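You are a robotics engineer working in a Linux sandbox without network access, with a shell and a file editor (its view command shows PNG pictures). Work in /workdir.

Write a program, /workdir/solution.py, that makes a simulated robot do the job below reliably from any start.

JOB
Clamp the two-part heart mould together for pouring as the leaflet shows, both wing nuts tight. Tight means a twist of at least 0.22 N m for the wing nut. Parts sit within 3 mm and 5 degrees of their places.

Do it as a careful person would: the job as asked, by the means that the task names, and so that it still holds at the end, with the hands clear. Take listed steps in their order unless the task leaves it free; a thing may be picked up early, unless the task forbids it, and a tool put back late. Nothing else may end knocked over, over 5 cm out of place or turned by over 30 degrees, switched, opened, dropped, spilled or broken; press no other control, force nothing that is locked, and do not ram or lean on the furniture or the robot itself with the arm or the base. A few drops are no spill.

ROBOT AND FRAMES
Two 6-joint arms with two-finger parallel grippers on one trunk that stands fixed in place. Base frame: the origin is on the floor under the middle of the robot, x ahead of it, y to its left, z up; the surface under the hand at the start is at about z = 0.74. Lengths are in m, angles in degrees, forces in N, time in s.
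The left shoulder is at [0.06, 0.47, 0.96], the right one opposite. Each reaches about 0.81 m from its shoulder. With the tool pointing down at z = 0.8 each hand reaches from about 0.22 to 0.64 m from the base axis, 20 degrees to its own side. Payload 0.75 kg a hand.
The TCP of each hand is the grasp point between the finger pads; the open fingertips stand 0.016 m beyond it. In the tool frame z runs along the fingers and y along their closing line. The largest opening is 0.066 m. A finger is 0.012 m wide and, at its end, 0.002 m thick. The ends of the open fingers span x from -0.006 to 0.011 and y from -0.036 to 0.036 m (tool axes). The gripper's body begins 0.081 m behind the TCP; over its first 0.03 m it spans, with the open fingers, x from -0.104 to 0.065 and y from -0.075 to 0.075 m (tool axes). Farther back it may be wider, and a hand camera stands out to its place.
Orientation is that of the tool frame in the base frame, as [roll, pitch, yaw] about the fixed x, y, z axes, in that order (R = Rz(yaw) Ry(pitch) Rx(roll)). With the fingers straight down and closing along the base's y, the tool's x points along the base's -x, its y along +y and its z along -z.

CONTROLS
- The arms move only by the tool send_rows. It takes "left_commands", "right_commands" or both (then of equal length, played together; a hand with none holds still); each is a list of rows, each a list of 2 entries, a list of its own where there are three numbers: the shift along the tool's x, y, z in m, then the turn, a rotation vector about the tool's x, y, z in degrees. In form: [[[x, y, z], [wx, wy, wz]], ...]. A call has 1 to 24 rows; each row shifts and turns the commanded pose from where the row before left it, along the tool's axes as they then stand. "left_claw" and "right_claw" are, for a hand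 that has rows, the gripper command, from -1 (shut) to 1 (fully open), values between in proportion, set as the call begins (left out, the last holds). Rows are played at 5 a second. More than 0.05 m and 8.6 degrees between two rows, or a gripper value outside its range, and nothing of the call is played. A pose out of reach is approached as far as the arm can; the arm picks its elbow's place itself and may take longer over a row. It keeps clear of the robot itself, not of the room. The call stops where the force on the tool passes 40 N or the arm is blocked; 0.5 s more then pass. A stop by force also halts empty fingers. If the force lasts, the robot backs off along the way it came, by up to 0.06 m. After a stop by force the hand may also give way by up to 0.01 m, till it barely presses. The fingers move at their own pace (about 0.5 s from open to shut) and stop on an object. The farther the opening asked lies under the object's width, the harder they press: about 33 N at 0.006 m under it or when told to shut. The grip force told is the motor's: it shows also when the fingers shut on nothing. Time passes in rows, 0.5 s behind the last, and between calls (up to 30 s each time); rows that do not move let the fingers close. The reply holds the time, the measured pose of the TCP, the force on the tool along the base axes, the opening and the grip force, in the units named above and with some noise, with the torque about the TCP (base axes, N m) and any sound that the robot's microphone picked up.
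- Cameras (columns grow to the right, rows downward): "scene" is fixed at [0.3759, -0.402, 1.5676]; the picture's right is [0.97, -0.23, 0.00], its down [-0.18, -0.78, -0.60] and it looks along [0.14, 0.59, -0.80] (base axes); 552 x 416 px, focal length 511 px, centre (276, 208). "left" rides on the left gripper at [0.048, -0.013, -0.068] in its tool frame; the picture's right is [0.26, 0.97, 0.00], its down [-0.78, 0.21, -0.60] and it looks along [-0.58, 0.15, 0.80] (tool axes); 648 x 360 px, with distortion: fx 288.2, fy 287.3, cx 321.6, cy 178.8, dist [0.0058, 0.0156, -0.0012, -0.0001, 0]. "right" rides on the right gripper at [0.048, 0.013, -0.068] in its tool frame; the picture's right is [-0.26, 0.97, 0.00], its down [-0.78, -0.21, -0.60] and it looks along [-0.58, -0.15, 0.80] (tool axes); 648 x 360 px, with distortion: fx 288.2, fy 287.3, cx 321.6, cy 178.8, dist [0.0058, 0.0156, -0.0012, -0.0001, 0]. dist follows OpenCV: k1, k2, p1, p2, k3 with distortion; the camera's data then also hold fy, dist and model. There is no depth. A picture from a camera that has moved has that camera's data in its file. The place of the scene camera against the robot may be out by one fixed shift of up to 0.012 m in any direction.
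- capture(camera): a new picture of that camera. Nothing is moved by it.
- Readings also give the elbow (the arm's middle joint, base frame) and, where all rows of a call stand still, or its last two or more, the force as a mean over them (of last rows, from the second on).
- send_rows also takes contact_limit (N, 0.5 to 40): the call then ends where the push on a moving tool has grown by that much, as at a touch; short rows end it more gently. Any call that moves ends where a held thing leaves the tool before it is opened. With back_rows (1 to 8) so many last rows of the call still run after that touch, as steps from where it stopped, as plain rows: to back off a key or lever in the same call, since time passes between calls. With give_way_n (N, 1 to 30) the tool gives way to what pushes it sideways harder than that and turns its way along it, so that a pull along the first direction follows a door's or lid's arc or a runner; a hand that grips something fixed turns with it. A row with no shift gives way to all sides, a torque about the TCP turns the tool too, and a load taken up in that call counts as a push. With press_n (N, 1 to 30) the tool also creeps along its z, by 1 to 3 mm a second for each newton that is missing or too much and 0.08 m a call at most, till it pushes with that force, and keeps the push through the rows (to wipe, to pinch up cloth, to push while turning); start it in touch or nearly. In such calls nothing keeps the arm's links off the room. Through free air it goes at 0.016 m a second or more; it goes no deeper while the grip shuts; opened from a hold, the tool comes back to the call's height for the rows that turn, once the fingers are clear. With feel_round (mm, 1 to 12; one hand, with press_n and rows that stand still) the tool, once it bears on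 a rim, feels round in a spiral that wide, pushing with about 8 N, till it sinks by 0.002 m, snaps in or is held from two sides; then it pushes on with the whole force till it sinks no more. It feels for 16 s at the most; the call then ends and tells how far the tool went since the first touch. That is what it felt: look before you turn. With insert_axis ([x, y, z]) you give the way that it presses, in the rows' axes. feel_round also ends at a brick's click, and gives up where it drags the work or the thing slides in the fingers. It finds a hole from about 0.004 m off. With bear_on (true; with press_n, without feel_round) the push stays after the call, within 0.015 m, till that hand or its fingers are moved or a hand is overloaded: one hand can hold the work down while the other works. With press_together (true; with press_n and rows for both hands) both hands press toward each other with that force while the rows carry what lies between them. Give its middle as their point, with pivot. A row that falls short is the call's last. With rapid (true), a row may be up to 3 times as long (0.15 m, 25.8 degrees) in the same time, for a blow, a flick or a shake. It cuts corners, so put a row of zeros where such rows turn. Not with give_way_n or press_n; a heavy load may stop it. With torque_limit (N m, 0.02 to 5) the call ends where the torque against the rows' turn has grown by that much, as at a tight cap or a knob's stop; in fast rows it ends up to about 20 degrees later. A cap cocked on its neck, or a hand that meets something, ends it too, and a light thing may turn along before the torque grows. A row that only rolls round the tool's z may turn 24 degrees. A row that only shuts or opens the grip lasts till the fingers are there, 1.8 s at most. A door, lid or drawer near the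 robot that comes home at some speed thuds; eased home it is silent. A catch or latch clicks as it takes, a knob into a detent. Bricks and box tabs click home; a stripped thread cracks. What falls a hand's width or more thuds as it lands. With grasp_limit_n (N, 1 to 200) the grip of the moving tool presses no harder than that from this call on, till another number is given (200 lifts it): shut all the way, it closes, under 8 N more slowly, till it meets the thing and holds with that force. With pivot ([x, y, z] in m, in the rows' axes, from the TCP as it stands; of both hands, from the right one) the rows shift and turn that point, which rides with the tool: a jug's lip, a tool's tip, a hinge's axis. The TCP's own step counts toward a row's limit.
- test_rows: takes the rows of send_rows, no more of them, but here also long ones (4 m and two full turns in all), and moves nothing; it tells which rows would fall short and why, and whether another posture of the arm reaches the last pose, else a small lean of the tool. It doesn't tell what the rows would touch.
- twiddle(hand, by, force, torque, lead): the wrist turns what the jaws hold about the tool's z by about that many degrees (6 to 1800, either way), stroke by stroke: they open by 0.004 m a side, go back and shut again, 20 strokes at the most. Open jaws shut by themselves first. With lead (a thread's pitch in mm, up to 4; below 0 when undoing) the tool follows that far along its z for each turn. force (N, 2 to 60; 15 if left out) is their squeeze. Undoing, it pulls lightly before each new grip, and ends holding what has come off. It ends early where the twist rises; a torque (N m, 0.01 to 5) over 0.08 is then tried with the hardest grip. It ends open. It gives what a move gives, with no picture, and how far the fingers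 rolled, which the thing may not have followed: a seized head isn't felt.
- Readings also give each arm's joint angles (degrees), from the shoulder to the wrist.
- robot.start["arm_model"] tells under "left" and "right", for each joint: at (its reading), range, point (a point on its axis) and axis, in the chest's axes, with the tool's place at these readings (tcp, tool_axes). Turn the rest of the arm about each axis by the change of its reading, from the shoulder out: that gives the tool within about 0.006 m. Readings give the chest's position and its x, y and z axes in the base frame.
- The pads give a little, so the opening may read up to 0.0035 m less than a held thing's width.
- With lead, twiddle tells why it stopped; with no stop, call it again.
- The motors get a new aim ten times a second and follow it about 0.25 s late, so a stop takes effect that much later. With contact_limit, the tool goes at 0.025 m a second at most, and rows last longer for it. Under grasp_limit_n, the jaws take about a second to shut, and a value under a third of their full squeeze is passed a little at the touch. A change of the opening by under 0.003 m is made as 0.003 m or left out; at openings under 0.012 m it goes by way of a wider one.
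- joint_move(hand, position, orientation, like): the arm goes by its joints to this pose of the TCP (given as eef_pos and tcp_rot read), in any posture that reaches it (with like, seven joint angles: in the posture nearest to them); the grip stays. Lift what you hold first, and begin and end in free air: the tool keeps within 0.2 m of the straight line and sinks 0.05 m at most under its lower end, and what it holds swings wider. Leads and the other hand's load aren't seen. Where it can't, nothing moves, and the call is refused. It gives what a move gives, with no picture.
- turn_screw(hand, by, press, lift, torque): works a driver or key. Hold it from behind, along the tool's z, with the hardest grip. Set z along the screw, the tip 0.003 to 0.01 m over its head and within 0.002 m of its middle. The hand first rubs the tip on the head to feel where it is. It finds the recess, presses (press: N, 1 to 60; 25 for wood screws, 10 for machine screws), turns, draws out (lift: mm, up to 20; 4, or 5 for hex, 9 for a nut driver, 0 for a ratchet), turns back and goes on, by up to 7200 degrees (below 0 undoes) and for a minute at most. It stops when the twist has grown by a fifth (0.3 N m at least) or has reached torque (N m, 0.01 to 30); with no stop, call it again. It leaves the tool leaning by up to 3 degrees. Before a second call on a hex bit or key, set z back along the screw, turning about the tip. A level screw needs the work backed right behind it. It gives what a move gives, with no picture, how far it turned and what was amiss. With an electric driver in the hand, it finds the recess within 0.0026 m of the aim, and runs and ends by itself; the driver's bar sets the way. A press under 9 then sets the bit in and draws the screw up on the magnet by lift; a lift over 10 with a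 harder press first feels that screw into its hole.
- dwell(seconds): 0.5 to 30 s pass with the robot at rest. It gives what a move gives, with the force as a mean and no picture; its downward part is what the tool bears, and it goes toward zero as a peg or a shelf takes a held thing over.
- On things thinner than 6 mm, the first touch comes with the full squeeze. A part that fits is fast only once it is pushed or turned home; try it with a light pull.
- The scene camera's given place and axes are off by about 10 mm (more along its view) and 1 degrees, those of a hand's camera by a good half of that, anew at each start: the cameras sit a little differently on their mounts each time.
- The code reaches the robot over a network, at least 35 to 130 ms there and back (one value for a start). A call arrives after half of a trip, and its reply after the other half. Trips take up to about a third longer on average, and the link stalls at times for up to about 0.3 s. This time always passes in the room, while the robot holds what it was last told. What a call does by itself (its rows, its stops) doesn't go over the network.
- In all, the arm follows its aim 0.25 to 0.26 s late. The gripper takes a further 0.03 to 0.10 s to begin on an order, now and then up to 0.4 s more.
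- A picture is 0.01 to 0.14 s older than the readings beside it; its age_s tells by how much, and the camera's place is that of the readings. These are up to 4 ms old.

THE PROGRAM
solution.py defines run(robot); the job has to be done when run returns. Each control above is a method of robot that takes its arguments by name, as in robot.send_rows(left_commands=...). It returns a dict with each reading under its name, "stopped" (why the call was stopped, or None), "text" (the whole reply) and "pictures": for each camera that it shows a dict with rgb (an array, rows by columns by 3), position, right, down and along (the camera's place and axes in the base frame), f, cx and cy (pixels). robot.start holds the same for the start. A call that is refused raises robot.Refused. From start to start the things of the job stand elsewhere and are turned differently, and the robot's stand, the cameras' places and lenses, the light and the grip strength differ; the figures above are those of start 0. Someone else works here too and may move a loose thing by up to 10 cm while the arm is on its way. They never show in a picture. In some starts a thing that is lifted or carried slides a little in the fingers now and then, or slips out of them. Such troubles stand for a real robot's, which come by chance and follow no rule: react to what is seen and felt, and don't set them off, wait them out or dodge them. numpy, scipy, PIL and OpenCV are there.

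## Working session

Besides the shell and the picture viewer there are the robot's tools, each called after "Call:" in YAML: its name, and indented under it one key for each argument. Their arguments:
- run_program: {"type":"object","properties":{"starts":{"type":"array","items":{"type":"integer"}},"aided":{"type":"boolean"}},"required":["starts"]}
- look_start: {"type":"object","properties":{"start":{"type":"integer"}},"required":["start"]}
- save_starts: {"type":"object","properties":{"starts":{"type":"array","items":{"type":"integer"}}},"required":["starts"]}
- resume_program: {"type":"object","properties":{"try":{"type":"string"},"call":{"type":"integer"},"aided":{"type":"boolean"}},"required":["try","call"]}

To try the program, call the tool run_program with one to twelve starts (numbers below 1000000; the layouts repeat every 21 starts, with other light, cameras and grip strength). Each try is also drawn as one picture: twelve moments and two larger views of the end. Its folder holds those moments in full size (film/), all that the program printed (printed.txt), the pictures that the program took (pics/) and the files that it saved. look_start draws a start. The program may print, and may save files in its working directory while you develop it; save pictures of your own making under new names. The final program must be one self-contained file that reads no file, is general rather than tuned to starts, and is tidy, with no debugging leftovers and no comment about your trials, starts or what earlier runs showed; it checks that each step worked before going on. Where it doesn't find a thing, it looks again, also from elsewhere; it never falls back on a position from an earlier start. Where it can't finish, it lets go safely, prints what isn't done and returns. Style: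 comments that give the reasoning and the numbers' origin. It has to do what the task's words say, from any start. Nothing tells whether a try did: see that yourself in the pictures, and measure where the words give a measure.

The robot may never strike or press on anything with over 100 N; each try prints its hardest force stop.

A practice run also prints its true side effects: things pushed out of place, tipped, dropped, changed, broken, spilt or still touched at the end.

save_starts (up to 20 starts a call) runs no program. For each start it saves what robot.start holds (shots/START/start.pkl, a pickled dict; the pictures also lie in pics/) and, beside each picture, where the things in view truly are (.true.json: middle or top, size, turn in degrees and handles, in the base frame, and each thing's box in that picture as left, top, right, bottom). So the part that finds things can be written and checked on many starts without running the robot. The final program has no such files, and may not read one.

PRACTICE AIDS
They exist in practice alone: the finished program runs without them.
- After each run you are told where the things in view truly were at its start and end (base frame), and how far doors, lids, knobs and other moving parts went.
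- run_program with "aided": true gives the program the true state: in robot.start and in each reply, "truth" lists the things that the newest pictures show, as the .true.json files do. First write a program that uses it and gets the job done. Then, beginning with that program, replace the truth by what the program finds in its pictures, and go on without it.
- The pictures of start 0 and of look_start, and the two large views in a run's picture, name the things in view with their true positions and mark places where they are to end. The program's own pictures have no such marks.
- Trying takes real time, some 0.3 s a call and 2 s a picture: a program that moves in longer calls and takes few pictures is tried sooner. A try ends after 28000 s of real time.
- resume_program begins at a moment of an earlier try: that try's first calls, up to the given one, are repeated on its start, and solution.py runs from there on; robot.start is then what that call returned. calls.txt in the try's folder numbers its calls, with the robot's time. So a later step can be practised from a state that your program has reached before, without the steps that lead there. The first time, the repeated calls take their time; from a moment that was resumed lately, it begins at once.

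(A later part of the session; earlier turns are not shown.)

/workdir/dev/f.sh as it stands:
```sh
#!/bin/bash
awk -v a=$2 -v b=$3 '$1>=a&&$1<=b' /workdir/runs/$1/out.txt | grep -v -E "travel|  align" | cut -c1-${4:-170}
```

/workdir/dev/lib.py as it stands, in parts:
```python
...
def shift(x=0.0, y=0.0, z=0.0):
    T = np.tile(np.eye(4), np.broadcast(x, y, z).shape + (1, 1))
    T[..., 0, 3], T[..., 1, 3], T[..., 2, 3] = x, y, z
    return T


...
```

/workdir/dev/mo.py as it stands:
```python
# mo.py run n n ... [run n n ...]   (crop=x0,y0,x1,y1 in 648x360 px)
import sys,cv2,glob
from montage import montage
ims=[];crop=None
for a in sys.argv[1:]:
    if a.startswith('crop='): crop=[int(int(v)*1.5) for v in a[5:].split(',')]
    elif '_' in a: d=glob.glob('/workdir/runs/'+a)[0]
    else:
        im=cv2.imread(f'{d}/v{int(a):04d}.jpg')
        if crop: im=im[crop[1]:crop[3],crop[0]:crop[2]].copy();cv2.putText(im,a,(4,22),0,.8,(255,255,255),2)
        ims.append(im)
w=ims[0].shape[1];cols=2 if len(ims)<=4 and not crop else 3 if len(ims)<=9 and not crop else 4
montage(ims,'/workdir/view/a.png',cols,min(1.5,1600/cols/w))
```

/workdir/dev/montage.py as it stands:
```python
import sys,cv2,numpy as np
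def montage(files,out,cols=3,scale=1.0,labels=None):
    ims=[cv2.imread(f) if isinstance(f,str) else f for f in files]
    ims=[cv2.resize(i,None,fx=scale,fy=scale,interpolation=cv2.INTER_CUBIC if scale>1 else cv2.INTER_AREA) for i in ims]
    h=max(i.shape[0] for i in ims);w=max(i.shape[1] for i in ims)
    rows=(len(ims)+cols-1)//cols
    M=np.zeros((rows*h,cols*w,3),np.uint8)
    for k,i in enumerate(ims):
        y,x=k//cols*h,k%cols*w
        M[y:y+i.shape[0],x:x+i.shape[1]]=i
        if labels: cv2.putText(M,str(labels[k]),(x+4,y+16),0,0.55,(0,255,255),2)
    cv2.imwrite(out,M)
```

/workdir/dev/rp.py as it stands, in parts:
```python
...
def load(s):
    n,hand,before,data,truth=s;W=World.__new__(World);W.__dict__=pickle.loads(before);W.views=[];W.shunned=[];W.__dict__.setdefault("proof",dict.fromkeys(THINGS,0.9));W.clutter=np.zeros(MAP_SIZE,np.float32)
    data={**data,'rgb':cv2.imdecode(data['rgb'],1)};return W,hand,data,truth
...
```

```bash
cd /workdir/dev; cat src/c_vision.py; cat wrap.py; cat mk.py
```

```text
# ---------------------------------------------------------------- pictures

def soft(x, width):
    """0 well under zero, 1 well over it."""
    return np.clip(0.5 + x / (2 * width), 0, 1)


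def washed_out(colour, clipped):
    """Overexposure bleaches a colour. So a clipped patch counts as the colour that lies in it or borders on it."""
    _, patches = cv2.connectedComponents(cv2.dilate((clipped > 0.1).astype(np.uint8), np.ones((7, 7))))
    share = np.bincount(patches.ravel(), (colour > 0.5).ravel()) / np.bincount(patches.ravel()).clip(1)
    return np.maximum(colour, clipped * (share[patches] > 0.008))


class Picture:
    """A hand camera's picture without its distortion, with a map of each colour in it."""

    def __init__(self, data, table_colour):
        self.f, self.centre = np.array([data["f"], data["fy"]]), np.array([data["cx"], data["cy"]])
        K = np.array([[self.f[0], 0, self.centre[0]], [0, self.f[1], self.centre[1]], [0, 0, 1]])
        self.size = data["rgb"].shape[1::-1]
        maps = cv2.initUndistortRectifyMap(K, np.array(data["dist"], float), None, K, self.size, cv2.CV_32FC1)
        rgb = cv2.remap(data["rgb"].astype(np.float32), *maps, cv2.INTER_CUBIC, borderMode=cv2.BORDER_REPLICATE)
        self.rgb = cv2.GaussianBlur(rgb, (0, 0), 0.6)
        self.clear = np.ones(rgb.shape[:2], np.float32)  # 0 where the fingers are
        self.up, self.cache = np.array([data[axis][2] for axis in ("right", "down", "along")]), {}
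        # Log ratios to green don't change with shade. The teal table is the reference that takes
        # the light's and the camera's cast out of them.
        smooth = np.maximum(cv2.GaussianBlur(rgb, (0, 0), 0.8), 0) + 4
        red, blue = np.log(smooth[..., 0] / smooth[..., 1]), np.log(smooth[..., 2] / smooth[..., 1])
        bright = smooth.max(2)
        teal = (red < -0.2) & (blue < 0.12) & (blue > -0.25) & (bright > 55)
        if table_colour is None or teal.mean() > 0.3:
            table_colour = [np.median(m[teal]) for m in (red, blue, bright)] if teal.any() else [-0.38, 0, 140]
        self.table_colour = table_colour
        red, blue, bright = red - table_colour[0] - 0.33, blue - table_colour[1], bright / table_colour[2]
        warm = soft(red + 0.02, 0.08) * soft(-blue - 0.16, 0.06) * soft(-blue - 0.4 * red, 0.08)
        pale = soft(red, 0.08) * soft(-blue - 0.25 * red - 0.02, 0.05)  # a warm colour under gloss
        glare = np.clip(bright - 1.15, 0, 0.5)  # colours pale where a channel saturates
        clipped = soft(smooth - 252, 5)
        is_blue = washed_out(soft(-red - 0.15, 0.05) * soft(blue - 0.11 + 0.35 * glare, 0.05), clipped[..., 2] * soft(-red - 0.05, 0.05))
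        # A pin's polished side mirrors what is round it, so all that marks it is a narrow band of more yellow than that.
        gilded = cv2.morphologyEx(red - blue, cv2.MORPH_TOPHAT, np.ones((29, 29)))
        self.colours = {
            "table": soft(-red - 0.17, 0.06) * soft(blue + 0.3, 0.06) * (1 - is_blue),
            "grey": (soft(red + 0.18, 0.06) * soft(0.13 - red, 0.1) * soft(0.16 - np.abs(blue + 0.03), 0.06)
                     * soft(bright - 0.4, 0.12)),
            "pink": washed_out(soft(red - 0.14 + 0.12 * glare, 0.08) * soft(blue + 0.25 * red, 0.08), clipped[..., 0] * soft(blue + 0.08, 0.05)),
            "blue": is_blue,
            "tan": warm * soft(0.27 - red, 0.07),
            "brown": (pale + warm * soft(red - 0.18, 0.06) * soft(blue + 0.65, 0.12)) / 2,
            "brass": np.minimum(gilded, (1 + soft(red + 0.05, 0.1) * soft(-blue - 0.5, 0.15)) / 2),
            "orange": (pale + soft(red - 0.3 + 0.3 * glare, 0.12) * soft(-blue - 0.42 + 0.4 * glare, 0.15)) / 2,
            "dark": soft(0.6 - bright, 0.2) * soft(red + 0.25, 0.08)}

    def project(self, points):
        return points[..., :2] / np.maximum(points[..., 2:], 1e-3) * self.f + self.centre

    def sample(self, image, pixels):
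        """The image's values at an array of pixels; zero outside the picture."""
        flat = np.clip(pixels, -99, 9999).astype(np.float32).reshape(-1, 2)
        rows = np.resize(flat, (len(flat) // 512 + 1, 512, 2))
        values = cv2.remap(image, rows, None, cv2.INTER_LINEAR)
        return values.reshape(-1, *image.shape[2:])[:len(flat)].reshape(pixels.shape[:-1] + image.shape[2:])

    def paint(self, image, points, value):
        """Fill the outline of a convex piece, given in the camera's frame."""
        pixels = np.clip(self.project(points), -5000, 5000).astype(np.float32)
        cv2.fillConvexPoly(image, np.round(cv2.convexHull(pixels) * 8).astype(np.int32), value, shift=3)

    def hide_fingers(self, tool, opening):
        self.clear[:] = 1
        for piece, side in itertools.product((FINGER_TIP + FINGER_ROOT, FINGER_SHELF), (-1, 1)):
            self.paint(self.clear, apply(tool, finger(piece, side, opening) * MM), 0)
        self.clear, self.cache = cv2.erode(self.clear, np.ones((7, 7)), borderValue=0), {}

    def keep_only(self, colour):
        self.colours, self.cache = {colour: self.colours[colour]}, {}

    def blurred(self, colour, blur):
        if (colour, blur) not in self.cache:
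            image = self.clear if colour is None else self.colours[colour] * self.clear
            self.cache[colour, blur] = cv2.GaussianBlur(image, (0, 0), 0.6 * blur)
        return self.cache[colour, blur]


def crossed(faces, points, eye, beyond=False):
    """Whether the line of sight to each point (or on past it) runs through a convex piece."""
    way = eye - points
    length = np.linalg.norm(way, axis=1, keepdims=True)
    rate = way / length @ faces[:, :3].T * (-1 if beyond else 1)
    room = -(points @ faces[:, :3].T + faces[:, 3] + 0.3 * MM)
    t = room / np.where(np.abs(rate) < 1e-9, 1e-9, rate)
    return np.where(rate < 0, t, 0).max(1).clip(0) < np.minimum(np.where(rate > 0, t, 1).min(1), length[:, 0])


def bright_edges(a, b, left, right, eye, up):
    """The edges round those faces of a polished piece that mirror the room rather than the table."""
    view = eye - (a + b) / 2
    view /= np.linalg.norm(view, axis=1, keepdims=True)
    facing = [(normal * view).sum(1) for normal in (left, right)]
    rising = [2 * f * (normal @ up) - view @ up for f, normal in zip(facing, (left, right))]  # the mirrored line of sight
    dull = (facing[1] <= 0) | (rising[1] < 0) & ((left * right).sum(1) < 0.8)
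    use = (facing[0] > 0) & (rising[0] > 0) & dull
    return (a[use], b[use]) if use.any() else (a[:1], b[:1])


def contour(shape, pose, picture, others=(), count=220):
    """Points on the edges that a shape shows at a pose in the camera's frame.

    Gives the points (shape's frame), their outward normals in the picture, the kinds of edge and
    which of them are in view. `others` are the (shape, pose) that may stand in front.
    """
    eye = inv(pose)[:3, 3]
    paths = [(V[:-1], V[1:], kind, -1) for V, kind, steep in shape.lines if eye[2] - V[0, 2] >= steep * np.linalg.norm(eye - V.mean(0))]
    for k, (V, kind) in enumerate(shape.pieces):
        if kind == MIRROR:
            paths.append((*bright_edges(*shape.creases[k], eye, picture.up @ pose[:3, :3]), kind, k))
        elif kind is not None:
            hull = cv2.convexHull(picture.project(apply(pose, V)).astype(np.float32), returnPoints=False).ravel()
            paths.append((V[hull], V[np.roll(hull, 1)], kind, k))
    a, b = (np.vstack([path[end] for path in paths]) for end in (0, 1))
    kinds, owners = (np.repeat([path[column] for path in paths], [len(path[0]) for path in paths]) for column in (2, 3))
    length = np.linalg.norm(b - a, axis=1) + 1e-9
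    total = np.cumsum(length)
    step = max(total[-1] / count, 2 * pose[2, 3] / picture.f[0])  # no closer than two pixels
    at = np.arange(step / 2, total[-1], step)
    i = np.searchsorted(total, at)
    tangents = (b - a)[i] / length[i, None]
    points, kinds, owners = b[i] - (total[i] - at)[:, None] * tangents, kinds[i], owners[i]
    own = np.ones(len(points), bool)
    for k, faces in enumerate(shape.faces):
        inner = crossed(faces, points, eye) | (crossed(faces, points, eye, beyond=True) & (kinds != SHEEN))
        own &= ~inner | (owners == k) | (kinds == HOLE)
    points, tangents, kinds = points[own], tangents[own], kinds[own]
    seen = apply(pose, points)
    pixels = picture.project(seen)
    along = picture.project(apply(pose, points + 1e-4 * tangents)) - pixels
    along /= np.linalg.norm(along, axis=1, keepdims=True) + 1e-12
    visible = (picture.sample(picture.clear, pixels) > 0.99) & (seen[:, 2] > 0.02)
    for other, T in others:
        for faces in other.faces if visible.any() else ():
            visible[visible] = ~crossed(faces, apply(inv(T), seen[visible]), inv(T)[:3, 3])
    return points, np.c_[-along[:, 1], along[:, 0]], kinds, visible


def find_edges(picture, colour, pixels, normals, kinds, reach):
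    """Offset along each normal of the best edge of its kind within reach, and whether there is one.

    The colour maps choose the edge; the plain gradient places it, as blur doesn't bias that.
    """
    t = np.arange(-round(2 * reach) - 6, round(2 * reach) + 7) / 2
    line = pixels[:, None] + t[:, None] * normals[:, None]
    side = np.c_[-normals[:, 1], normals[:, 0]][:, None]
    rgb = sum(picture.sample(picture.rgb, line + k * side) for k in (-1, 0, 1)) / 3
    own = picture.sample(picture.colours[colour], line)
    gradient = np.linalg.norm(rgb[:, 6:-4] - rgb[:, 4:-6], axis=2)
    inner, outer = own[:, 2:-10], own[:, 10:-2]
    darker = (rgb[:, 3:-9] - rgb[:, 9:-3]).sum(2) / (rgb[:, 3:-9].sum(2) + 30)
    ends, dims = inner - outer, inner * np.minimum(4 * darker, 1)
    fits = np.choose(kinds[:, None], [ends, dims, 1.0, np.maximum(ends, dims - 0.3)])
    strength = gradient[:, 1:-1]
    peak = (strength >= gradient[:, :-2]) & (strength > gradient[:, 2:]) & (strength > 7) & (fits > 0.2)
    score = np.where(peak, fits * np.sqrt(strength) * np.exp(-0.7 * (t[6:-6] / reach) ** 2), 0)
    rows, best = np.arange(len(pixels)), score.argmax(1)
    before, at, after = (gradient[rows, best + k] for k in range(3))
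    between = 0.25 * (before - after) / np.minimum(before - 2 * at + after, -1e-6)
    found = score[rows, best] > 0
    return np.where(found, t[6:-6][best] + between, 0), found


def nudged(pose, v):
    """The pose shifted and turned about its own origin, in the axes of its parent."""
    R = Rotation.from_rotvec(v[..., 3:]).as_matrix()
    out = np.tile(pose, v.shape[:-1] + (1, 1))
    out[..., :3, :3], out[..., :3, 3] = R @ pose[:3, :3], pose[:3, 3] + v[..., :3]
    return out


def difference(pose, start):
    return np.r_[pose[:3, 3] - start[:3, 3], Rotation.from_matrix(pose[:3, :3] @ start[:3, :3].T).as_rotvec()]


class Sighting:
    """A shape's pose in a picture, fitted to its edges under a prior (expected, spread)."""

    def __init__(self, picture, shape, expected, spread, others=(), start=None, reaches=(3, 2)):
        self.pose = expected if start is None else start
        self.count = self.hits = self.support = self.in_view = self.surprise = 0
        for reach in reaches:
            points, normals, kinds, visible = contour(shape, self.pose, picture, others)
            if visible.sum() < 8:
                self.count = self.hits = self.support = 0
                return
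            points, normals, kinds = points[visible], normals[visible], kinds[visible]
            pixels = picture.project(apply(self.pose, points))
            offset, found = find_edges(picture, shape.colour, pixels, normals, kinds, reach)
            edges = pixels + offset[:, None] * normals
            scale, swell = max(0.3 * reach, 0.5), 0.0
            for _ in range(4):
                seen = apply(self.pose, points)
                error = ((edges - picture.project(seen)) * normals).sum(1)
                slope = normals * picture.f / seen[:, 2:]
                slope = np.c_[slope, -(slope * seen[:, :2]).sum(1) / seen[:, 2]]
                J = np.c_[slope, np.cross(seen - self.pose[:3, 3], slope)]
                # Neighbouring edge points err together, so each counts as if it were good to a pixel.
                weight = found / (1 + ((error - swell) / scale) ** 2) / max(1, scale**2)
                # Glare or shadow swells all edges alike, by some 0.25 px. That must not pass for depth.
                total, mean = weight.sum() + 0.25**-2, weight @ J
                self.information = J.T @ (J * weight[:, None]) - np.outer(mean, mean) / total
                self.pull = J.T @ (weight * error) - mean * (weight @ error) / total
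                off = difference(self.pose, expected)
                goal = spread @ np.linalg.solve(np.eye(6) + self.information @ spread, self.pull + self.information @ off)
                self.pose, self.pull = nudged(expected, goal), self.pull - self.information @ (goal - off)
                error = error - J @ (goal - off)
                swell = weight @ error / total
        match = found * np.exp(-0.5 * ((error - swell) / 0.8) ** 2)
        self.count, self.hits, self.in_view = len(match), match.sum(), visible.mean()
        self.support = self.hits / self.count
        self.surprise = goal @ self.pull
        self.marks = pixels, match  #D

    def trusted(self):
        return self.support > 0.45 and self.hits > 14 and self.surprise < 30

    def score(self):
        return self.support * self.in_view**0.5


def outline_scores(picture, shape, poses, blur, others=(), against=None):
    """For poses near the first: the share of its outline that has the right colours on both sides."""
    points, normals, kinds, visible = contour(shape, poses[0], picture, others, count=70)
    use = np.isin(kinds, (OUTLINE, MIRROR)) & (visible if against is None else True)
    if use.sum() < 4:
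        return np.zeros(len(poses))
    pixels, across = picture.project(apply(poses, points[use])), normals[use] * 1.3 * blur
    own = picture.blurred(shape.colour, blur)
    outside = picture.sample(picture.blurred(against, blur), pixels + across)
    if against is None:
        outside -= picture.sample(own, pixels + across)
    return (picture.sample(own, pixels - across) * outside).mean(1)


# ---- development wrapper
import pickle, time, traceback, base64, copy, zlib
np.set_printoptions(precision=2, suppress=True, linewidth=200)
OUT = open('out.txt', 'w'); DEV = dict(n=0, t=0, truth={}, log=[], sees=[], t0=time.time())
NAME = {'clamp base': 'base', 'pink mould half': 'pink', 'blue mould half': 'blue', 'clamp bar': 'bar', 'parts block': 'block', 'pouring funnel': 'funnel', 'wing nut': 'nut', 'core pin': 'pin'}
CEN = dict(base=34.5, pink=10, blue=9, bar=4, block=10, funnel=25, nut=10.5, pin=17)
def note(*a):
    _note(*a)
    if a and a[0]=='TROUBLE':
        DEV['tr']=DEV.get('tr',0)+1
        if DEV['tr']>MAXTR: raise KeyboardInterrupt
    if DEV['n']>MAXN and a[0]!='END': raise KeyboardInterrupt
def _note(*a): print(f"{DEV['n']:4d}", *[[round(float(x), 2) for x in v] if isinstance(v, list) and v and isinstance(v[0], float) else v for v in a], file=OUT, flush=True)
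def state(job):
    views, job.world.views = job.world.views, []; pic = job.world.__dict__.pop('picture', None)
    s = dict(job={k: (None if k == 'route' else v) for k, v in job.__dict__.items() if k not in ('arms', 'world')}, world=job.world.__dict__, n=DEV['n'],
             arms={h: {k: ({a: b for a, b in v.items() if a not in ('pictures', 'truth', 'arm_model')} if k == 'reply' else v) for k, v in a.__dict__.items() if k not in ('robot', 'world')} for h, a in job.arms.items()})
    s = pickle.dumps(s); job.world.views = views; return zlib.compress(s)
def checkpoint(job, label):
    note('=====', label, f"t={DEV['t']} real={time.time() - DEV['t0']:.0f}"); open(f"cp_{DEV['n']}.pkl", 'wb').write(state(job))
    if label == STOP_AT: raise KeyboardInterrupt
class Rec:
    def __init__(s, robot): s.r = robot; s.start = robot.start; s.Refused = robot.Refused
    def __getattr__(s, name):
        def f(**k):
            rep = getattr(s.r, name)(**k); DEV['n'] += 1; DEV['t'] = rep.get('t', DEV['t'])
            if 'truth' in rep and name == 'capture': DEV['truth'] = rep['truth']
            ex = [l for l in rep['text'].split('\n') if not l.startswith(('t:', 'left_', 'right_', 'chest', 'left j', 'right j', 'taken', 'stopped'))]
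            if ex: note('  TEXT', ex)
            DEV['log'].append((DEV['n'], name, k, {a: b for a, b in rep.items() if a not in ('pictures', 'text')}))
            return rep
        return f
def errors(W, names):
    out = {}
    for n in names:
        k = kind_of(n); C = [t for t in DEV['truth'] if NAME.get(t['name']) == k]
        if not C or not W.knows(n): continue
        T = W.where(n); c = apply(T, np.array([[0, 0, CEN[k] * MM]]))[0]; t = min(C, key=lambda t: np.linalg.norm(c - t['centre']))
        out[n] = np.r_[(c - t['centre']) * 1e3, 0 if k in ROUND else (deg(np.arctan2(T[1, 0], T[0, 0])) - t['yaw'] + 90) % 180 - 90, deg(np.arccos(min(T[2, 2], 1))) - t['tilt']]
    return out
_see = World.see
def see(W, hand, data, survey=False):
    before = pickle.dumps({k: v for k, v in W.__dict__.items() if k not in ('views', 'bare', 'clutter', 'picture')})
    shown = _see(W, hand, data, survey); pic = W.picture; n = DEV['n']
    DEV['sees'].append((n, hand, before, {**data, 'rgb': cv2.imencode('.png', data['rgb'])[1]}, DEV['truth']))
    sc = 1.5; im = cv2.resize(np.clip(pic.rgb[..., ::-1] * (.6 + .4 * pic.clear[..., None]), 0, 255).astype(np.uint8), None, fx=sc, fy=sc, interpolation=cv2.INTER_CUBIC)
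    for m, s in pic.sightings.items():
        if s.count:
            for u, w in zip(*s.marks): cv2.circle(im, tuple(np.round(((u + .5) * sc - .5) * 8).astype(int)), 7, (0, 255, 0) if w > .5 else (0, 0, 255), -1, cv2.LINE_AA, 3)
            u = s.marks[0].mean(0) * sc; cv2.putText(im, f'{m} {s.support:.2f}', (int(u[0]) - 20, int(u[1]) - 15), 0, .6, (0, 255, 255) if s.trusted() else (0, 0, 255), 2)
    cv2.putText(im, f'{n} {hand}', (4, 22), 0, .8, (255, 255, 255), 2); cv2.imwrite(f'v{n:04d}.jpg', im, [cv2.IMWRITE_JPEG_QUALITY, 88])
    E = errors(W, shown); F = (W.watched, SEATS[W.watched].host) if W.watched else ()
    note('  see', hand[0], ' '.join(f"{m}{'' if s.trusted() else '!'}{'^' if W.parent.get(m) in HANDS else ''}:{s.support:.2f}/{s.count}" + (str(E[m].round(1)) if m in E and (m in F or np.abs(E[m][:3]).max() > 12) else '') for m, s in pic.sightings.items() if s.count and (m in F or survey or not s.trusted() and s.count > 30)))
    return shown
World.see = see
def run(robot):
    r = Rec(robot)
    try:
        if RESUME is None: job = Job(r)
        else:
            s = pickle.loads(zlib.decompress(base64.b64decode(RESUME))); job = Job.__new__(Job); job.__dict__ = s['job']; job.world = World.__new__(World); job.world.__dict__ = s['world']; job.arms = {}; DEV['n'] = s['n']
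            for h in HANDS: a = job.arms[h] = Arm.__new__(Arm); a.__dict__ = s['arms'][h]; a.robot, a.world = r, job.world
        MAIN(job)
    except KeyboardInterrupt: pass
    except Exception: note(traceback.format_exc()); print(traceback.format_exc()[-300:])
    finally:
        note('END', f"t={DEV['t']} real={time.time() - DEV['t0']:.0f}"); pickle.dump(DEV['log'], open('log.pkl', 'wb')); pickle.dump(DEV['sees'], open('sees.pkl', 'wb'))
def MAIN(job):
    try: job.assemble()
    except Unfinished as e: note('UNFINISHED', e); print('UNFINISHED', e)
    job.leave()
#!/usr/bin/env python3
# mk.py [stop=label] [resume=run:call] [extra=file]
import sys,glob,base64
o=dict(a.split('=',1) for a in sys.argv[1:])
src=''.join(open(f).read() for f in sorted(glob.glob('/workdir/dev/src/*.py')))
open('/workdir/dev/lib.py','w').write(src+'\ndef note(*a): pass\ndef checkpoint(*a): pass\n')
res=None
if 'resume' in o:
    run,call=o['resume'].split(':');res=base64.b64encode(open(glob.glob(f'/workdir/runs/{run}*')[0]+f'/cp_{call}.pkl','rb').read()).decode()
open('/workdir/solution.py','w').write(src+open('/workdir/dev/wrap.py').read()+(open(o['extra']).read() if 'extra' in o else '')+f"\nSTOP_AT={o.get('stop')!r}\nRESUME={res!r}\nMAXTR={o.get('tr',4)}\nMAXN={o.get('n',1400)}\n")
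```

```bash
cd /workdir/dev; ./f.sh 042_start76 20 200 200 | grep -v feel | head -120
```

```text
  20   upset base
  20   see l base:0.85/102 pink:0.80/175 blue:0.96/163
  24   see r base:0.91/94 pink!:0.75/18 bar:0.81/220 block:0.98/25
  27   see r base:0.88/145 blue:0.85/62 bar!:0.00/10 block:0.97/28 funnel:0.92/155 nut 1:0.95/79
  30   see r funnel:0.97/182
  33   see r bar:0.77/62 block:0.97/158 funnel!:0.75/15 pin 1:0.73/39 nut 1:0.97/57 nut 2:0.97/69
  36   found pin 2 0.68 [ 0.53 -0.27  0.75]
  36   see r base:0.86/38 block:1.00/159 funnel:0.80/39 nut 1:0.98/62 nut 2:0.91/62 pin 2:0.76/43
  36 route pink left 9.3 False [11.  0. 22.] 30.0
  40   see l base:0.80/170[-0.5  4.2  0.1  0.6  0.3] pink:0.98/45[-0.8  5.1 -0.   0.4  0.1]
  43   see l pink:0.98/143[-1.4  4.7  0.1  0.4  0.1]
  46   see l pink:0.97/150[-1.4  4.6  0.1  0.4  0.1]
  47   advance [(0.0, -0.2, 0.2)]
  50   advance [(-5.3, -1.5, 8.4), (-2.4, -0.5, 3.3), (-0.6, -0.4, -0.4)]
  51 width 0.0534
  55   upset pink
  55   see l base!:0.67/15 pink^:0.95/102[-1.4  4.5 -0.1  0.6  0.2]
  55 destination [0.51 0.03 0.75] True
  56 REFUSED it found no way there; nothing moved [-45.73  27.23 104.94  41.04  39.69  92.33] {'hand': 'left', 'position': [0.5172408811078463, 0.03429869024847443, 0.9319556158627187], 'like': [34.36
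  57 REFUSED it found no way there; nothing moved [-40.07  43.2   66.85   4.95  61.07  -8.8 ] {'hand': 'left', 'position': [0.5172408811078463, 0.03429869024847443, 0.9319556158627187], 'like': [34.36
  62   see l pink^:0.96/102[-0.9  5.7  1.7  0.5  0.6]
  66   advance [(0.2, -1.1, 55.9), (0.3, -1.0, 36.3), (-0.1, -1.0, 17.0), (0.0, -1.7, 0.3)]
  68   see l base:0.97/16[-1.4  4.2 -0.   0.7  0.2] pink^:0.89/101[-0.7  5.3  1.5 -0.2 -0.9]
  69   advance [(0.7, -0.9, 1.5)]
  73   advance [(0.9, -1.0, 12.0)]
  82   advance [(0.7, -0.8, 11.1)]
  86   advance [(0.5, -0.5, 9.8)]
  89   advance [(-0.7, -1.5, 9.8)]
  93   upset pink
  93   see l base:0.92/33[ 0.6  3.3  0.  -0.3  0.2] pink^:0.87/118[0.1 4.9 1.4 0.1 0.4]
  93 left 6.3 proud 10.3
  96   advance [(-1.5, -2.7, -0.4)]
  98   see l base!:0.49/15 pink^:0.95/117[ 0.1  5.3  1.7 -0.   0.3]
 100   advance [(-0.9, -1.8, 2.7), (-0.8, -1.4, 0.6)]
 106   advance [(0.7, -1.1, 10.3), (0.8, -1.2, 10.2)]
 113   advance [(0.5, 0.7, 9.8)]
 118   advance [(1.1, -1.0, 9.0)]
 124   advance [(0.9, -1.0, 9.0), (0.1, -0.7, 9.5)]
 127   upset pink
 127   see l base!:0.00/10 pink^:0.90/126[-0.5  4.9  1.4  0.6  0.5]
 127 left 6.0 proud 10.7
 130   advance [(-1.5, -1.5, 0.1)]
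 132   see l base!:0.00/26 pink^:0.90/126[ 0.   5.2  1.3 -0.3  0.5]
 134   advance [(-0.9, -1.7, 2.7), (0.4, -1.6, 1.1)]
 138   advance [(0.8, -0.8, 12.1)]
 150   advance [(0.9, -0.7, 11.8)]
 153   advance [(-0.1, -0.2, 11.6)]
 157   see l base!:0.35/46 pink^:0.86/126[-0.   5.8  1.6  0.5  0.4]
 157 left 8.6 proud 8.1
 160   advance [(-0.0, -0.3, -2.4)]
 162   see l base!:0.16/58 pink^:0.93/126[ 0.1  5.6  1.6 -0.2  0.3]
 165   advance [(0.2, -0.7, 2.0), (1.2, -1.1, 2.1), (0.5, -1.1, 0.4)]
 172   advance [(0.8, -1.3, 11.6)]
 181   advance [(0.4, -1.3, 12.2)]
 187   advance [(-0.1, -0.0, 11.0)]
 191   upset pink
 191   see l base!:0.40/23 pink^:0.94/126[-0.2  5.5  1.4  0.6 -0.2]
 191 left 8.5 proud 9.2
 193 TROUBLE pink does not go in
 195 destination [0.38 0.09 0.74] False
 196 REFUSED it found no way there; nothing moved [ -37.02   61.59   30.02  -22.97   80.76 -114.06] {'hand': 'left', 'position': [0.3705928585360329, 0.07930874957887857, 0.8444252169215628], 'like': 
 196 REFUSED it found no way there; nothing moved [ -37.02   61.59   30.02  -22.97   80.76 -114.06] {'hand': 'left', 'position': [0.4372861016070095, 0.04245585905111815, 0.8537794500639833], 'like': 
```

```bash
cd /workdir/dev; ./f.sh 042_start76 68 128 200; python3 mo.py 042_start76 40 68 93 127 157 191
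```

```text
  68   see l base:0.97/16[-1.4  4.2 -0.   0.7  0.2] pink^:0.89/101[-0.7  5.3  1.5 -0.2 -0.9]
  69   advance [(0.7, -0.9, 1.5)]
  73   advance [(0.9, -1.0, 12.0)]
  74   feel [-0.41  0.37] [-0.61 -1.09  8.84] 1.5
  75   feel [ 0.07 -0.77] [ 1.37 -1.35  8.38] 1.0
  76   feel [0.58 0.76] [ 0.67 -0.7   8.25] 1.8
  77   feel [-1.08 -0.19] [-1.18 -0.49  8.61] 1.8
  78   feel [ 1.04 -0.66] [ 1.94 -2.    8.24] 1.2
  79   feel [-0.35  1.3 ] [ 0.9  -1.66  8.  ] 3.1
  80   feel [-0.67 -1.29] [-1.18 -1.75  8.47] 2.9
  81   feel [1.46 0.53] [ 0.87 -1.97  7.4 ] 3.5
  82   advance [(0.7, -0.8, 11.1)]
  83   feel [-1.53  0.63] [-1.01 -1.99  8.27] 3.5
  84   feel [ 0.74 -1.58] [ 2.02 -3.56  7.98] 3.0
  85   feel [0.55 1.74] [ 0.13 -0.81  6.34] 3.5
  86   advance [(0.5, -0.5, 9.8)]
  87   feel [-1.65 -0.96] [-3.01 -1.15  7.49] 2.7
  88   feel [ 1.94 -0.42] [ 0.92 -3.08  6.32] 3.5
  89   advance [(-0.7, -1.5, 9.8)]
  90   feel [-1.18  1.68] [-1.26 -3.96  6.33] 3.5
  93   upset pink
  93   see l base:0.92/33[ 0.6  3.3  0.  -0.3  0.2] pink^:0.87/118[0.1 4.9 1.4 0.1 0.4]
  93 left 6.3 proud 10.3
  96   advance [(-1.5, -2.7, -0.4)]
  98   see l base!:0.49/15 pink^:0.95/117[ 0.1  5.3  1.7 -0.   0.3]
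 100   advance [(-0.9, -1.8, 2.7), (-0.8, -1.4, 0.6)]
 106   advance [(0.7, -1.1, 10.3), (0.8, -1.2, 10.2)]
 107   feel [-0.41  0.37] [ 0.41 -1.3   6.92] 2.1
 108   feel [ 0.07 -0.77] [ 0.37 -1.18  6.9 ] 2.4
 109   feel [0.58 0.76] [0.02 0.28 7.04] 2.7
 110   feel [-1.08 -0.19] [-0.1   0.35  7.48] 3.4
 111   feel [ 1.04 -0.66] [-0.45 -7.24  8.26] 1.4
 112   feel [-0.35  1.3 ] [ 0.05 -3.04  5.92] 3.5
 113   advance [(0.5, 0.7, 9.8)]
 114   feel [-0.67 -1.29] [-0.38 -2.12  6.61] 3.5
 115   feel [1.46 0.53] [ 1.11 -2.74  6.92] 3.5
 116   feel [-1.53  0.63] [-0.9  -1.53  7.21] 3.5
 117   feel [ 0.74 -1.58] [ 0.56 -1.54  5.49] 3.5
 118   advance [(1.1, -1.0, 9.0)]
 119   feel [0.55 1.74] [-0.3  -0.26  5.42] 3.5
 120   feel [-1.65 -0.96] [-2.11 -0.39  7.2 ] 3.4
 121   feel [ 1.94 -0.42] [ 1.57 -4.32  8.62] 3.5
 122   feel [-1.18  1.68] [-0.96  2.38  6.22] 3.2
 124   advance [(0.9, -1.0, 9.0), (0.1, -0.7, 9.5)]
 127   upset pink
 127   see l base!:0.00/10 pink^:0.90/126[-0.5  4.9  1.4  0.6  0.5]
 127 left 6.0 proud 10.7
```

View /workdir/view/a.png

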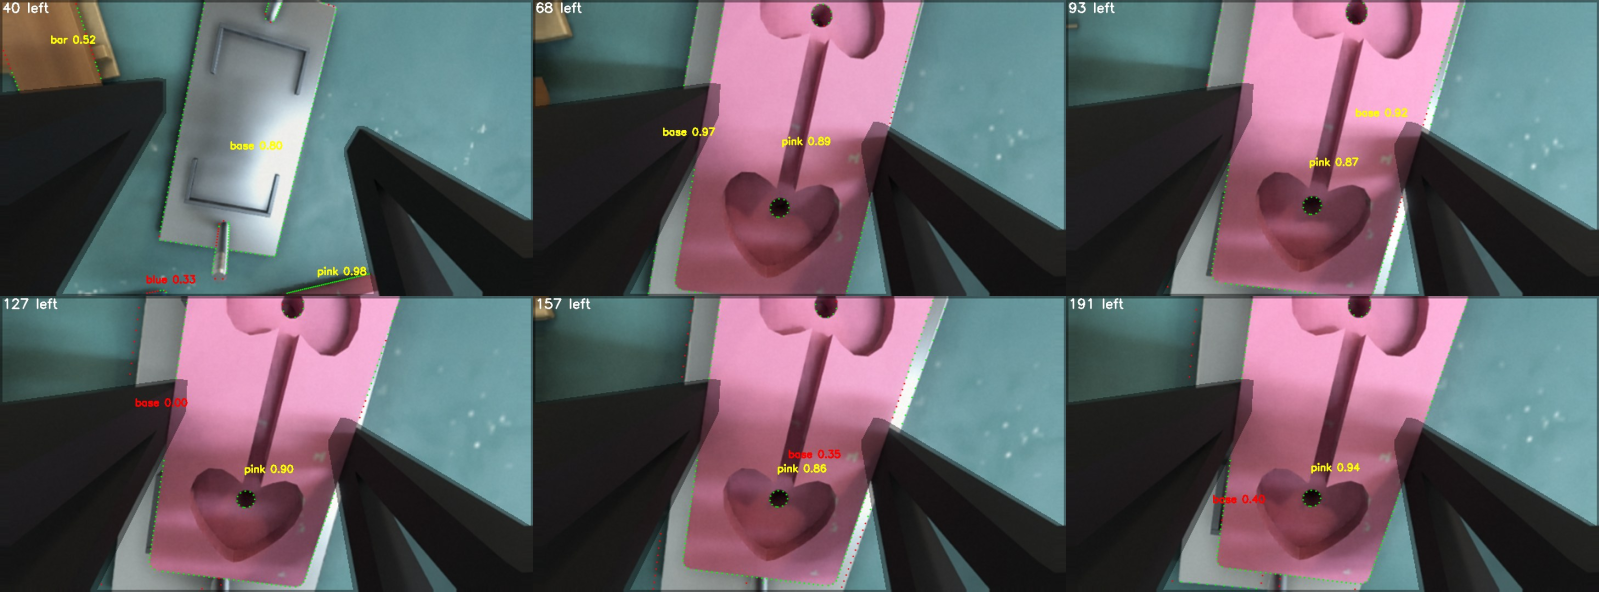

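```bash
cd /workdir/dev; cat lg.py; cat rp.py; python3 lg.py 042_start76 62 127
```

```text
# lg.py run hand n0 n1 [names]: raw readings per call, and truth
import sys,pickle,glob,numpy as np
np.set_printoptions(precision=1,suppress=True,linewidth=220)
run,h,a,b=sys.argv[1:5];h=dict(l='left',r='right')[h]
for n,nm,k,r in pickle.load(open(glob.glob('/workdir/runs/'+run)[0]+'/log.pkl','rb')):
    if int(a)<=n<=int(b):
        if nm=='capture': print(n,'   ',*[f"{t['name'][-8:]} {np.array(t['centre'])*1e3} y{t['yaw']} t{t['tilt']}" for t in r.get('truth',[]) if any(w in t['name'] for w in sys.argv[5:])])
        else: print(n,nm[:5],np.array(r[h+'_eef_pos'])*1e3,np.array(r[h+'_tcp_rot']),'F',np.array(r[h+'_contact_force']),'w',round(r[h+'_grip_width']*1e3,1),r['stopped'] or '')
# offline replay helpers
from lib import *
import pickle,glob
from montage import montage
np.set_printoptions(precision=2,suppress=True,linewidth=200)
def sees(run): return {s[0]:s for s in pickle.load(open(glob.glob(f'/workdir/runs/{run}')[0]+'/sees.pkl','rb'))}
def load(s):
    n,hand,before,data,truth=s;W=World.__new__(World);W.__dict__=pickle.loads(before);W.views=[];W.shunned=[];W.__dict__.setdefault("proof",dict.fromkeys(THINGS,0.9));W.clutter=np.zeros(MAP_SIZE,np.float32)
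    data={**data,'rgb':cv2.imdecode(data['rgb'],1)};return W,hand,data,truth
def picture(W,hand,data):
    p=Picture(data,W.table_colour[hand]);p.hide_fingers(inv(W.pose[hand+' camera']),W.opening[hand]);return p
def overlay(p,items,box=None,sc=3):
    x0,y0,x1,y1=box or (0,0,648,360)
    im=cv2.resize(np.clip(p.rgb[y0:y1,x0:x1,::-1],0,255).astype(np.uint8),None,fx=sc,fy=sc,interpolation=cv2.INTER_CUBIC)
    for shape,T,col in items:
        P,N,K,V=contour(shape,T,p)
        for u in p.project(apply(T,P))[V]: cv2.circle(im,tuple(np.round(((u-[x0,y0]+.5)*sc-.5)*8).astype(int)),8,col,-1,cv2.LINE_AA,3)
    return imTraceback (most recent call last):
  File "/workdir/dev/lg.py", line 4, in <module>
    run,h,a,b=sys.argv[1:5];h=dict(l='left',r='right')[h]
    ^^^^^^^^^
ValueError: not enough values to unpack (expected 4, got 3)
```

```bash
cd /workdir/dev; cat > lj.py <<'E'
# lj.py run hand n0 n1: command - reading per joint, force
import sys,pickle,glob,numpy as np
from lib import *
np.set_printoptions(precision=2,suppress=True,linewidth=220,formatter={'float':lambda x:f'{x:6.2f}'})
run,h,a,b=sys.argv[1:5];h=dict(l='left',r='right')[h]
sh=shift(0.06,0.47*(1 if h=='left' else -1),0.96)
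for n,nm,k,r in pickle.load(open(glob.glob('/workdir/runs/'+run)[0]+'/log.pkl','rb')):
    if int(a)<=n<=int(b):
        if nm=='capture': print(n,'   ',*[f"{t['name'][-8:]} {np.array(t['centre'])*1e3} y{t['yaw']} t{t['tilt']}" for t in r.get('truth',[]) if any(w in t['name'] for w in sys.argv[5:])])
        elif nm=='joint_move':
            m=np.array([-1,1,1,-1,1,-1] if h=='left' else [1]*6)
            c=np.delete(k['like'],2)*m;q=np.delete(r[h+'_joint angles'],2)*m
            print(n,'cmd',c[:5],'c-q',(c-q)[:6],'p',np.array(r[h+'_eef_pos'])*1e3,'F',np.array(r[h+'_contact_force']).round(1))
E
python3 lj.py 042_start76 l 62 127 base pink
```

```text
62     amp base [514.00  22.00 774.00] y-102.0 t0 uld half [513.00  18.00 849.00] y-102.0 t0
63 cmd [-34.39  58.89  39.29 -31.76  71.03] c-q [  0.11  -0.71   0.19  -0.26  -0.37   0.02] p [518.50  35.60 845.60] F [  2.70  -0.50   2.10]
64 cmd [-34.39  60.23  40.42 -32.60  68.93] c-q [  0.11  -0.47  -0.38  -0.70   0.13   0.20] p [518.70  35.70 826.00] F [  2.30  -2.40   1.50]
65 cmd [-34.39  61.79  41.09 -32.97  66.97] c-q [  0.11  -0.51  -0.41  -0.47  -0.03   0.05] p [518.50  35.80 806.70] F [  2.30  -1.60   1.90]
66 cmd [-34.39  63.33  40.28 -33.19  65.55] c-q [  0.11  -0.97  -0.32  -0.39  -0.65   0.23] p [518.80  35.10 790.00] F [-14.20   9.90   1.90]
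68     amp base [514.00  22.00 774.00] y-102.0 t0 uld half [513.00  19.00 774.00] y-101.0 t1
69 cmd [-34.41  63.32  41.80 -33.13  64.83] c-q [ -0.01  -0.98   0.10  -0.03  -0.17   0.09] p [519.00  36.10 785.00] F [  9.90  -6.10   2.00]
70 cmd [-34.41  63.32  41.80 -32.95  65.08] c-q [ -0.01  -0.98  -0.00   0.15   0.18   0.25] p [519.00  36.20 784.00] F [ -6.00   3.20   2.00]
71 cmd [-34.41  63.32  41.80 -32.78  65.32] c-q [ -0.01  -0.98  -0.00   0.32   0.32   0.52] p [518.80  36.50 784.00] F [ -4.50   1.90   1.50]
72 cmd [-34.41  63.32  41.80 -32.70  65.48] c-q [ -0.01  -0.98  -0.00   0.40   0.38   0.85] p [518.70  36.70 784.00] F [ -0.40  -0.30   0.90]
73 cmd [-34.41  64.07  40.63 -33.81  65.18] c-q [ -0.11  -0.63  -0.47  -0.61  -0.22   0.04] p [519.30  36.00 784.00] F [-16.00  11.50   3.00]
74 cmd [-34.41  64.08  40.63 -33.47  66.26] c-q [ -0.11  -0.62  -0.47   0.03   0.46  -0.98] p [518.00  35.90 784.40] F [ -6.80   4.20   2.70]
75 cmd [-34.41  64.10  40.63 -33.62  65.05] c-q [ -0.11  -0.70  -0.37  -0.22  -0.25   0.51] p [519.80  35.70 783.90] F [ -5.80   4.40   2.40]
76 cmd [-34.41  64.11  40.63 -33.29  66.14] c-q [ -0.21  -0.69  -0.37   0.11   0.54   0.46] p [519.20  36.30 783.80] F [ -7.80   3.40   2.70]
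77 cmd [-34.41  64.13  40.63 -34.49  66.70] c-q [ -0.21  -0.67  -0.27  -0.79   0.60  -0.73] p [517.60  36.50 784.20] F [ -7.20   5.10   0.50]
78 cmd [-34.41  64.14  40.63 -34.03  64.76] c-q [ -0.21  -0.76  -0.27  -0.23  -0.44  -0.41] p [520.40  35.20 783.70] F [ -3.50   3.20   1.10]
79 cmd [-34.41  64.16  40.63 -33.58  66.39] c-q [ -0.21  -0.74  -0.27   0.32   0.99  -0.09] p [519.50  35.50 783.50] F [  3.20  -2.30   1.90]
80 cmd [-34.41  64.17  40.63 -35.10  66.75] c-q [ -0.31  -0.73  -0.37  -0.40   0.85  -0.28] p [517.80  35.50 784.00] F [  5.90  -3.40  -0.10]
81 cmd [-34.41  64.19  40.63 -33.50  64.95] c-q [ -0.21  -0.71  -0.37   0.50  -0.35  -0.64] p [519.50  35.20 782.90] F [ -4.10   4.10   4.20]
82 cmd [-34.66  64.81  39.25 -33.39  65.59] c-q [ -0.36  -0.39  -1.25   0.31   0.29  -1.11] p [520.10  34.40 783.10] F [-10.90   9.40   4.90]
83 cmd [-34.66  64.83  39.25 -33.26  67.53] c-q [ -0.36  -0.57  -0.35   0.14   0.73  -1.14] p [517.80  34.90 783.90] F [ -9.10   6.40   1.60]
84 cmd [-34.66  64.84  39.25 -33.08  65.46] c-q [ -0.26  -0.76  -0.25   0.22  -0.44  -0.20] p [520.50  33.50 783.50] F [-10.30   7.70   4.20]
85 cmd [-34.66  64.86  39.25 -31.85  67.64] c-q [ -0.26  -0.64  -0.35   0.85   1.14   0.04] p [518.70  35.90 782.00] F [  5.80  -4.40   1.60]
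86 cmd [-34.54  62.49  41.04 -34.02  64.73] c-q [ -0.24  -2.71   0.44  -0.72  -0.87   0.27] p [519.20  35.60 781.90] F [  8.90  -5.30  -4.30]
87 cmd [-34.54  62.51  41.04 -34.69  67.10] c-q [ -0.34  -2.49   0.14  -0.29   0.70  -0.69] p [516.10  35.90 783.10] F [ 12.50  -9.10  -9.80]
88 cmd [-34.54  62.52  41.04 -33.83  64.32] c-q [ -0.14  -2.48   0.04  -0.23  -0.48   0.06] p [519.40  34.00 781.80] F [  6.90  -5.10  -3.30]
89 cmd [-34.54  65.42  38.44 -34.03  65.99] c-q [ -0.04  -0.28  -1.16  -0.53   0.19   0.53] p [518.80  32.50 781.80] F [-16.30  11.30   4.50]
90 cmd [-34.54  65.43  38.44 -31.61  67.58] c-q [  0.16  -0.77   0.14   0.89   0.38  -0.28] p [517.40  32.70 782.00] F [ -5.70   1.20   4.70]
91 cmd [-34.54  65.43  38.44 -33.33  67.19] c-q [  0.06  -0.77   0.14  -0.43  -0.11   0.02] p [517.80  32.70 782.40] F [ -2.20   1.00   1.80]
93     amp base [512.00  23.00 774.00] y-101.0 t0 uld half [512.00  17.00 766.00] y-100.0 t4
94 cmd [-34.54  63.02  38.47 -33.83  67.37] c-q [ -0.04  -3.08   0.17  -0.53  -0.23   0.26] p [517.60  32.80 784.00] F [ 12.70  -9.90  -8.20]
95 cmd [-34.73  61.86  38.82 -33.57  68.39] c-q [ -0.23  -2.54  -0.38  -0.27   0.49  -0.30] p [517.00  32.80 797.20] F [ 18.70 -12.30  -6.20]
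96 cmd [-35.82  61.52  39.32 -28.59  67.57] c-q [ -0.02  -2.78  -0.08   0.01  -0.13   0.00] p [513.50  33.90 789.90] F [ 19.40 -13.80  -5.40]
98     amp base [512.00  23.00 774.00] y-101.0 t0 uld half [508.00  19.00 773.00] y-101.0 t0
99 cmd [-35.82  63.91  38.48 -28.11  67.45] c-q [ -0.02  -0.69  -0.72   0.09  -0.15  -0.13] p [514.10  34.70 786.90] F [-11.30   8.60   0.90]
100 cmd [-35.82  64.08  39.40 -28.32  66.90] c-q [ -0.02  -0.72   0.20  -0.12  -0.50   0.09] p [514.20  35.00 784.80] F [-11.00   8.50   4.00]
101 cmd [-35.82  64.08  39.40 -27.82  66.91] c-q [ -0.02  -0.72   0.10   0.38  -0.29  -0.02] p [514.40  35.00 784.40] F [  5.50  -4.10   4.00]
102 cmd [-35.82  64.08  39.40 -27.34  66.98] c-q [ -0.02  -0.72   0.10   0.76  -0.22   0.01] p [514.40  35.00 784.30] F [  4.80  -3.00   4.90]
103 cmd [-35.82  64.08  39.40 -26.88  67.05] c-q [  0.08  -0.72  -0.00   1.02  -0.05   0.05] p [514.70  34.90 784.20] F [  7.20  -4.90   6.50]
104 cmd [-35.82  64.08  39.40 -26.46  67.21] c-q [  0.18  -0.62   0.10   0.84  -0.19   0.43] p [514.40  35.60 784.40] F [  4.40  -2.60   8.60]
105 cmd [-35.58  64.45  39.30 -28.97  66.75] c-q [  0.02  -0.35  -0.50  -0.37   0.05  -0.14] p [515.70  35.50 783.00] F [  2.10   0.30   3.30]
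106 cmd [-35.58  64.64  38.27 -28.94  67.20] c-q [  0.02  -0.36  -1.03  -0.14   0.20  -0.24] p [515.90  35.40 782.90] F [-14.80  10.50   2.90]
107 cmd [-35.58  64.65  38.27 -28.96  67.81] c-q [  0.02  -0.55  -0.73  -0.16   0.51  -1.10] p [515.60  35.30 783.10] F [-12.10   8.40   1.20]
108 cmd [-35.58  64.67  38.27 -28.98  68.11] c-q [ -0.08  -0.53  -0.63  -0.08   0.61  -0.21] p [515.60  35.40 783.10] F [ -0.40  -0.10   0.90]
109 cmd [-35.58  64.68  38.27 -28.14  68.12] c-q [ -0.08  -0.62  -0.33   0.46   0.22   0.64] p [515.30  36.70 783.30] F [ -5.70   3.60   2.40]
110 cmd [-35.58  64.70  38.27 -30.31  68.74] c-q [ -0.48  -0.80  -0.23  -0.51   0.54  -0.57] p [515.60  37.10 783.70] F [-10.80   7.20   1.00]
111 cmd [-35.58  64.71  38.27 -31.19  66.66] c-q [ -0.18  -0.79  -0.53  -0.19  -0.14  -0.29] p [515.20  30.10 784.20] F [ -1.30   0.40   1.20]
112 cmd [-35.58  64.73  38.27 -28.75  68.23] c-q [ -0.08  -0.77  -0.53   0.85   1.13  -0.69] p [515.50  33.80 782.00] F [  4.80  -3.90   2.00]
113 cmd [-36.05  65.44  36.78 -28.58  67.64] c-q [ -0.45  -0.26  -1.32   0.22   0.04  -0.36] p [515.90  34.20 782.40] F [-13.80  10.50   3.20]
114 cmd [-36.05  65.46  36.78 -28.95  69.23] c-q [ -0.45  -0.44  -0.82  -0.15   0.93   0.44] p [515.10  34.40 782.80] F [ -6.60   4.40   1.80]
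115 cmd [-36.05  65.47  36.78 -27.33  67.87] c-q [ -0.15  -0.73   0.18   0.07  -0.73  -0.22] p [516.20  33.50 783.10] F [-13.80  11.90   5.50]
116 cmd [-36.05  65.49  36.78 -27.06  70.59] c-q [ -0.15  -0.71   0.28   0.24   1.19  -1.24] p [514.40  34.50 783.50] F [  0.60  -1.60   1.80]
117 cmd [-36.05  65.50  36.78 -27.20  68.02] c-q [ -0.15  -0.70  -0.02   0.10  -0.58  -0.09] p [515.70  34.60 781.70] F [ -4.30   3.50   2.00]
118 cmd [-36.04  63.15  38.20 -28.43  66.87] c-q [ -0.24  -2.35  -0.20  -0.43  -0.13   0.12] p [516.70  33.90 781.60] F [ 19.10 -12.00  -4.30]
119 cmd [-36.04  63.16  38.20 -26.78  68.53] c-q [ -0.04  -2.14  -0.40   0.42   0.93   0.40] p [514.80  35.80 781.60] F [ 11.10 -10.30  -5.40]
120 cmd [-36.04  63.18  38.20 -29.29  68.47] c-q [ -0.34  -2.12  -0.40  -0.79   0.27  -0.42] p [513.50  35.90 783.40] F [  3.00  -1.60  -6.00]
121 cmd [-36.04  63.19  38.20 -28.04  66.19] c-q [ -0.04  -2.11  -0.20  -0.04  -0.71   0.27] p [516.60  32.20 784.60] F [ -5.70   3.20  -2.90]
122 cmd [-36.04  63.21  38.20 -26.67  69.26] c-q [ -0.14  -1.99  -0.20   0.23   0.86  -0.80] p [514.30  38.20 782.50] F [  8.90  -7.70  -5.90]
123 cmd [-35.44  61.87  40.80 -29.15  65.92] c-q [  0.06  -2.53   0.10  -0.65  -0.38   0.75] p [515.30  37.80 781.60] F [ 18.30 -11.90  -4.70]
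124 cmd [-35.44  64.00  40.77 -28.98  66.38] c-q [ -0.04  -0.30  -0.13  -0.08  -0.02  -0.07] p [514.70  38.10 782.10] F [ -3.50   2.30   5.90]
125 cmd [-35.44  64.00  40.77 -29.62  66.38] c-q [ -0.04  -0.30  -0.13  -0.62  -0.02  -0.10] p [514.80  38.00 782.10] F [ -5.30   5.20   5.80]
127     amp base [511.00  24.00 774.00] y-101.0 t0 uld half [509.00  23.00 766.00] y-102.0 t4
```

```bash
cd /workdir/dev; cat t4.py; ls /workdir/runs | awk -F_ '{print $1}' | sort | uniq -c | tail -14
```

```text
# relative error (held slab - host) at the look before the first settle
from rp import *
NAME = {'clamp base': 'base', 'pink mould half': 'pink', 'blue mould half': 'blue', 'clamp bar': 'bar'}
CEN = dict(base=34.5, pink=10, blue=9, bar=4)
rows=[]
for d in sorted(glob.glob('/workdir/runs/03[79]_start*')+glob.glob('/workdir/runs/042_start*')):
    run=d.split('/')[-1];L=open(d+'/out.txt').read().split('\n');ev=[];k=None
    for l in L:
        w=l.split()
        if len(w)<3: continue
        if w[1]=='route': name=w[2]
        if w[1]=='destination': k=0 if w[-1]=='True' and name in('pink','blue','bar') else None;feel=0
        if w[1]=='see' and k is not None:
            k+=1
            if k==2: ev.append([int(w[0]),name,0,None])
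        if w[1]=='feel' and k is not None and k==2: ev[-1][2]+=1
        if w[1]=='left' and k is not None and ev and ev[-1][3] is None: ev[-1][3]=(float(w[2]),float(w[4]))
    S=sees(run);keys=sorted(S)
    for n,name,feel,res in ev:
        tr={}
        for m in keys:
            if m<=n:
                for t in S[m][4]:
                    if t['name'] in NAME: tr[NAME[t['name']]]=np.array(t['centre'])
        nx=keys[keys.index(n)+1];W=load(S[nx])[0];W0,h,data,_=load(S[n]);W0.see(h,data);W=W0
        host=SEATS[name].host
        if not W.knows(name) or W.parent[name]!=h: continue
        e=[apply(W.where(m),np.array([[0,0,CEN[m]*MM]]))[0]-tr[m] for m in (name,host)];rel=(e[0]-e[1])*1e3
        T=W.where(h);r=(T-W.pose[h+' shoulder'])[:3,3]*[1,1,0];r/=np.linalg.norm(r);t=np.cross([0,0,1],r)
        rows.append(dict(run=run,n=n,name=name,h=h,rel=rel,q=W.q[h],T=T,sh=W.pose[h+' shoulder'],feel=feel,res=res,X=W.where(name)))
        print(run,n,name,h[0],f'reach {W.joints_for(h,T)[1]:.3f} lean r {deg(np.arcsin(T[:3,2]@r)):3.0f} t {deg(np.arcsin(T[:3,2]@t)):3.0f}','rtz',np.array([rel@r,rel@t,rel[2]]).round(1),'xy',(rel@W.where(name)[:3,:2]).round(1),feel,res)
pickle.dump(rows,open('t4.pkl','wb'))
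      1 029
     12 030
      2 031
      4 032
      1 033
     12 034
     12 035
     12 036
     12 037
      4 038
     12 039
      1 040
      4 041
     12 042
```

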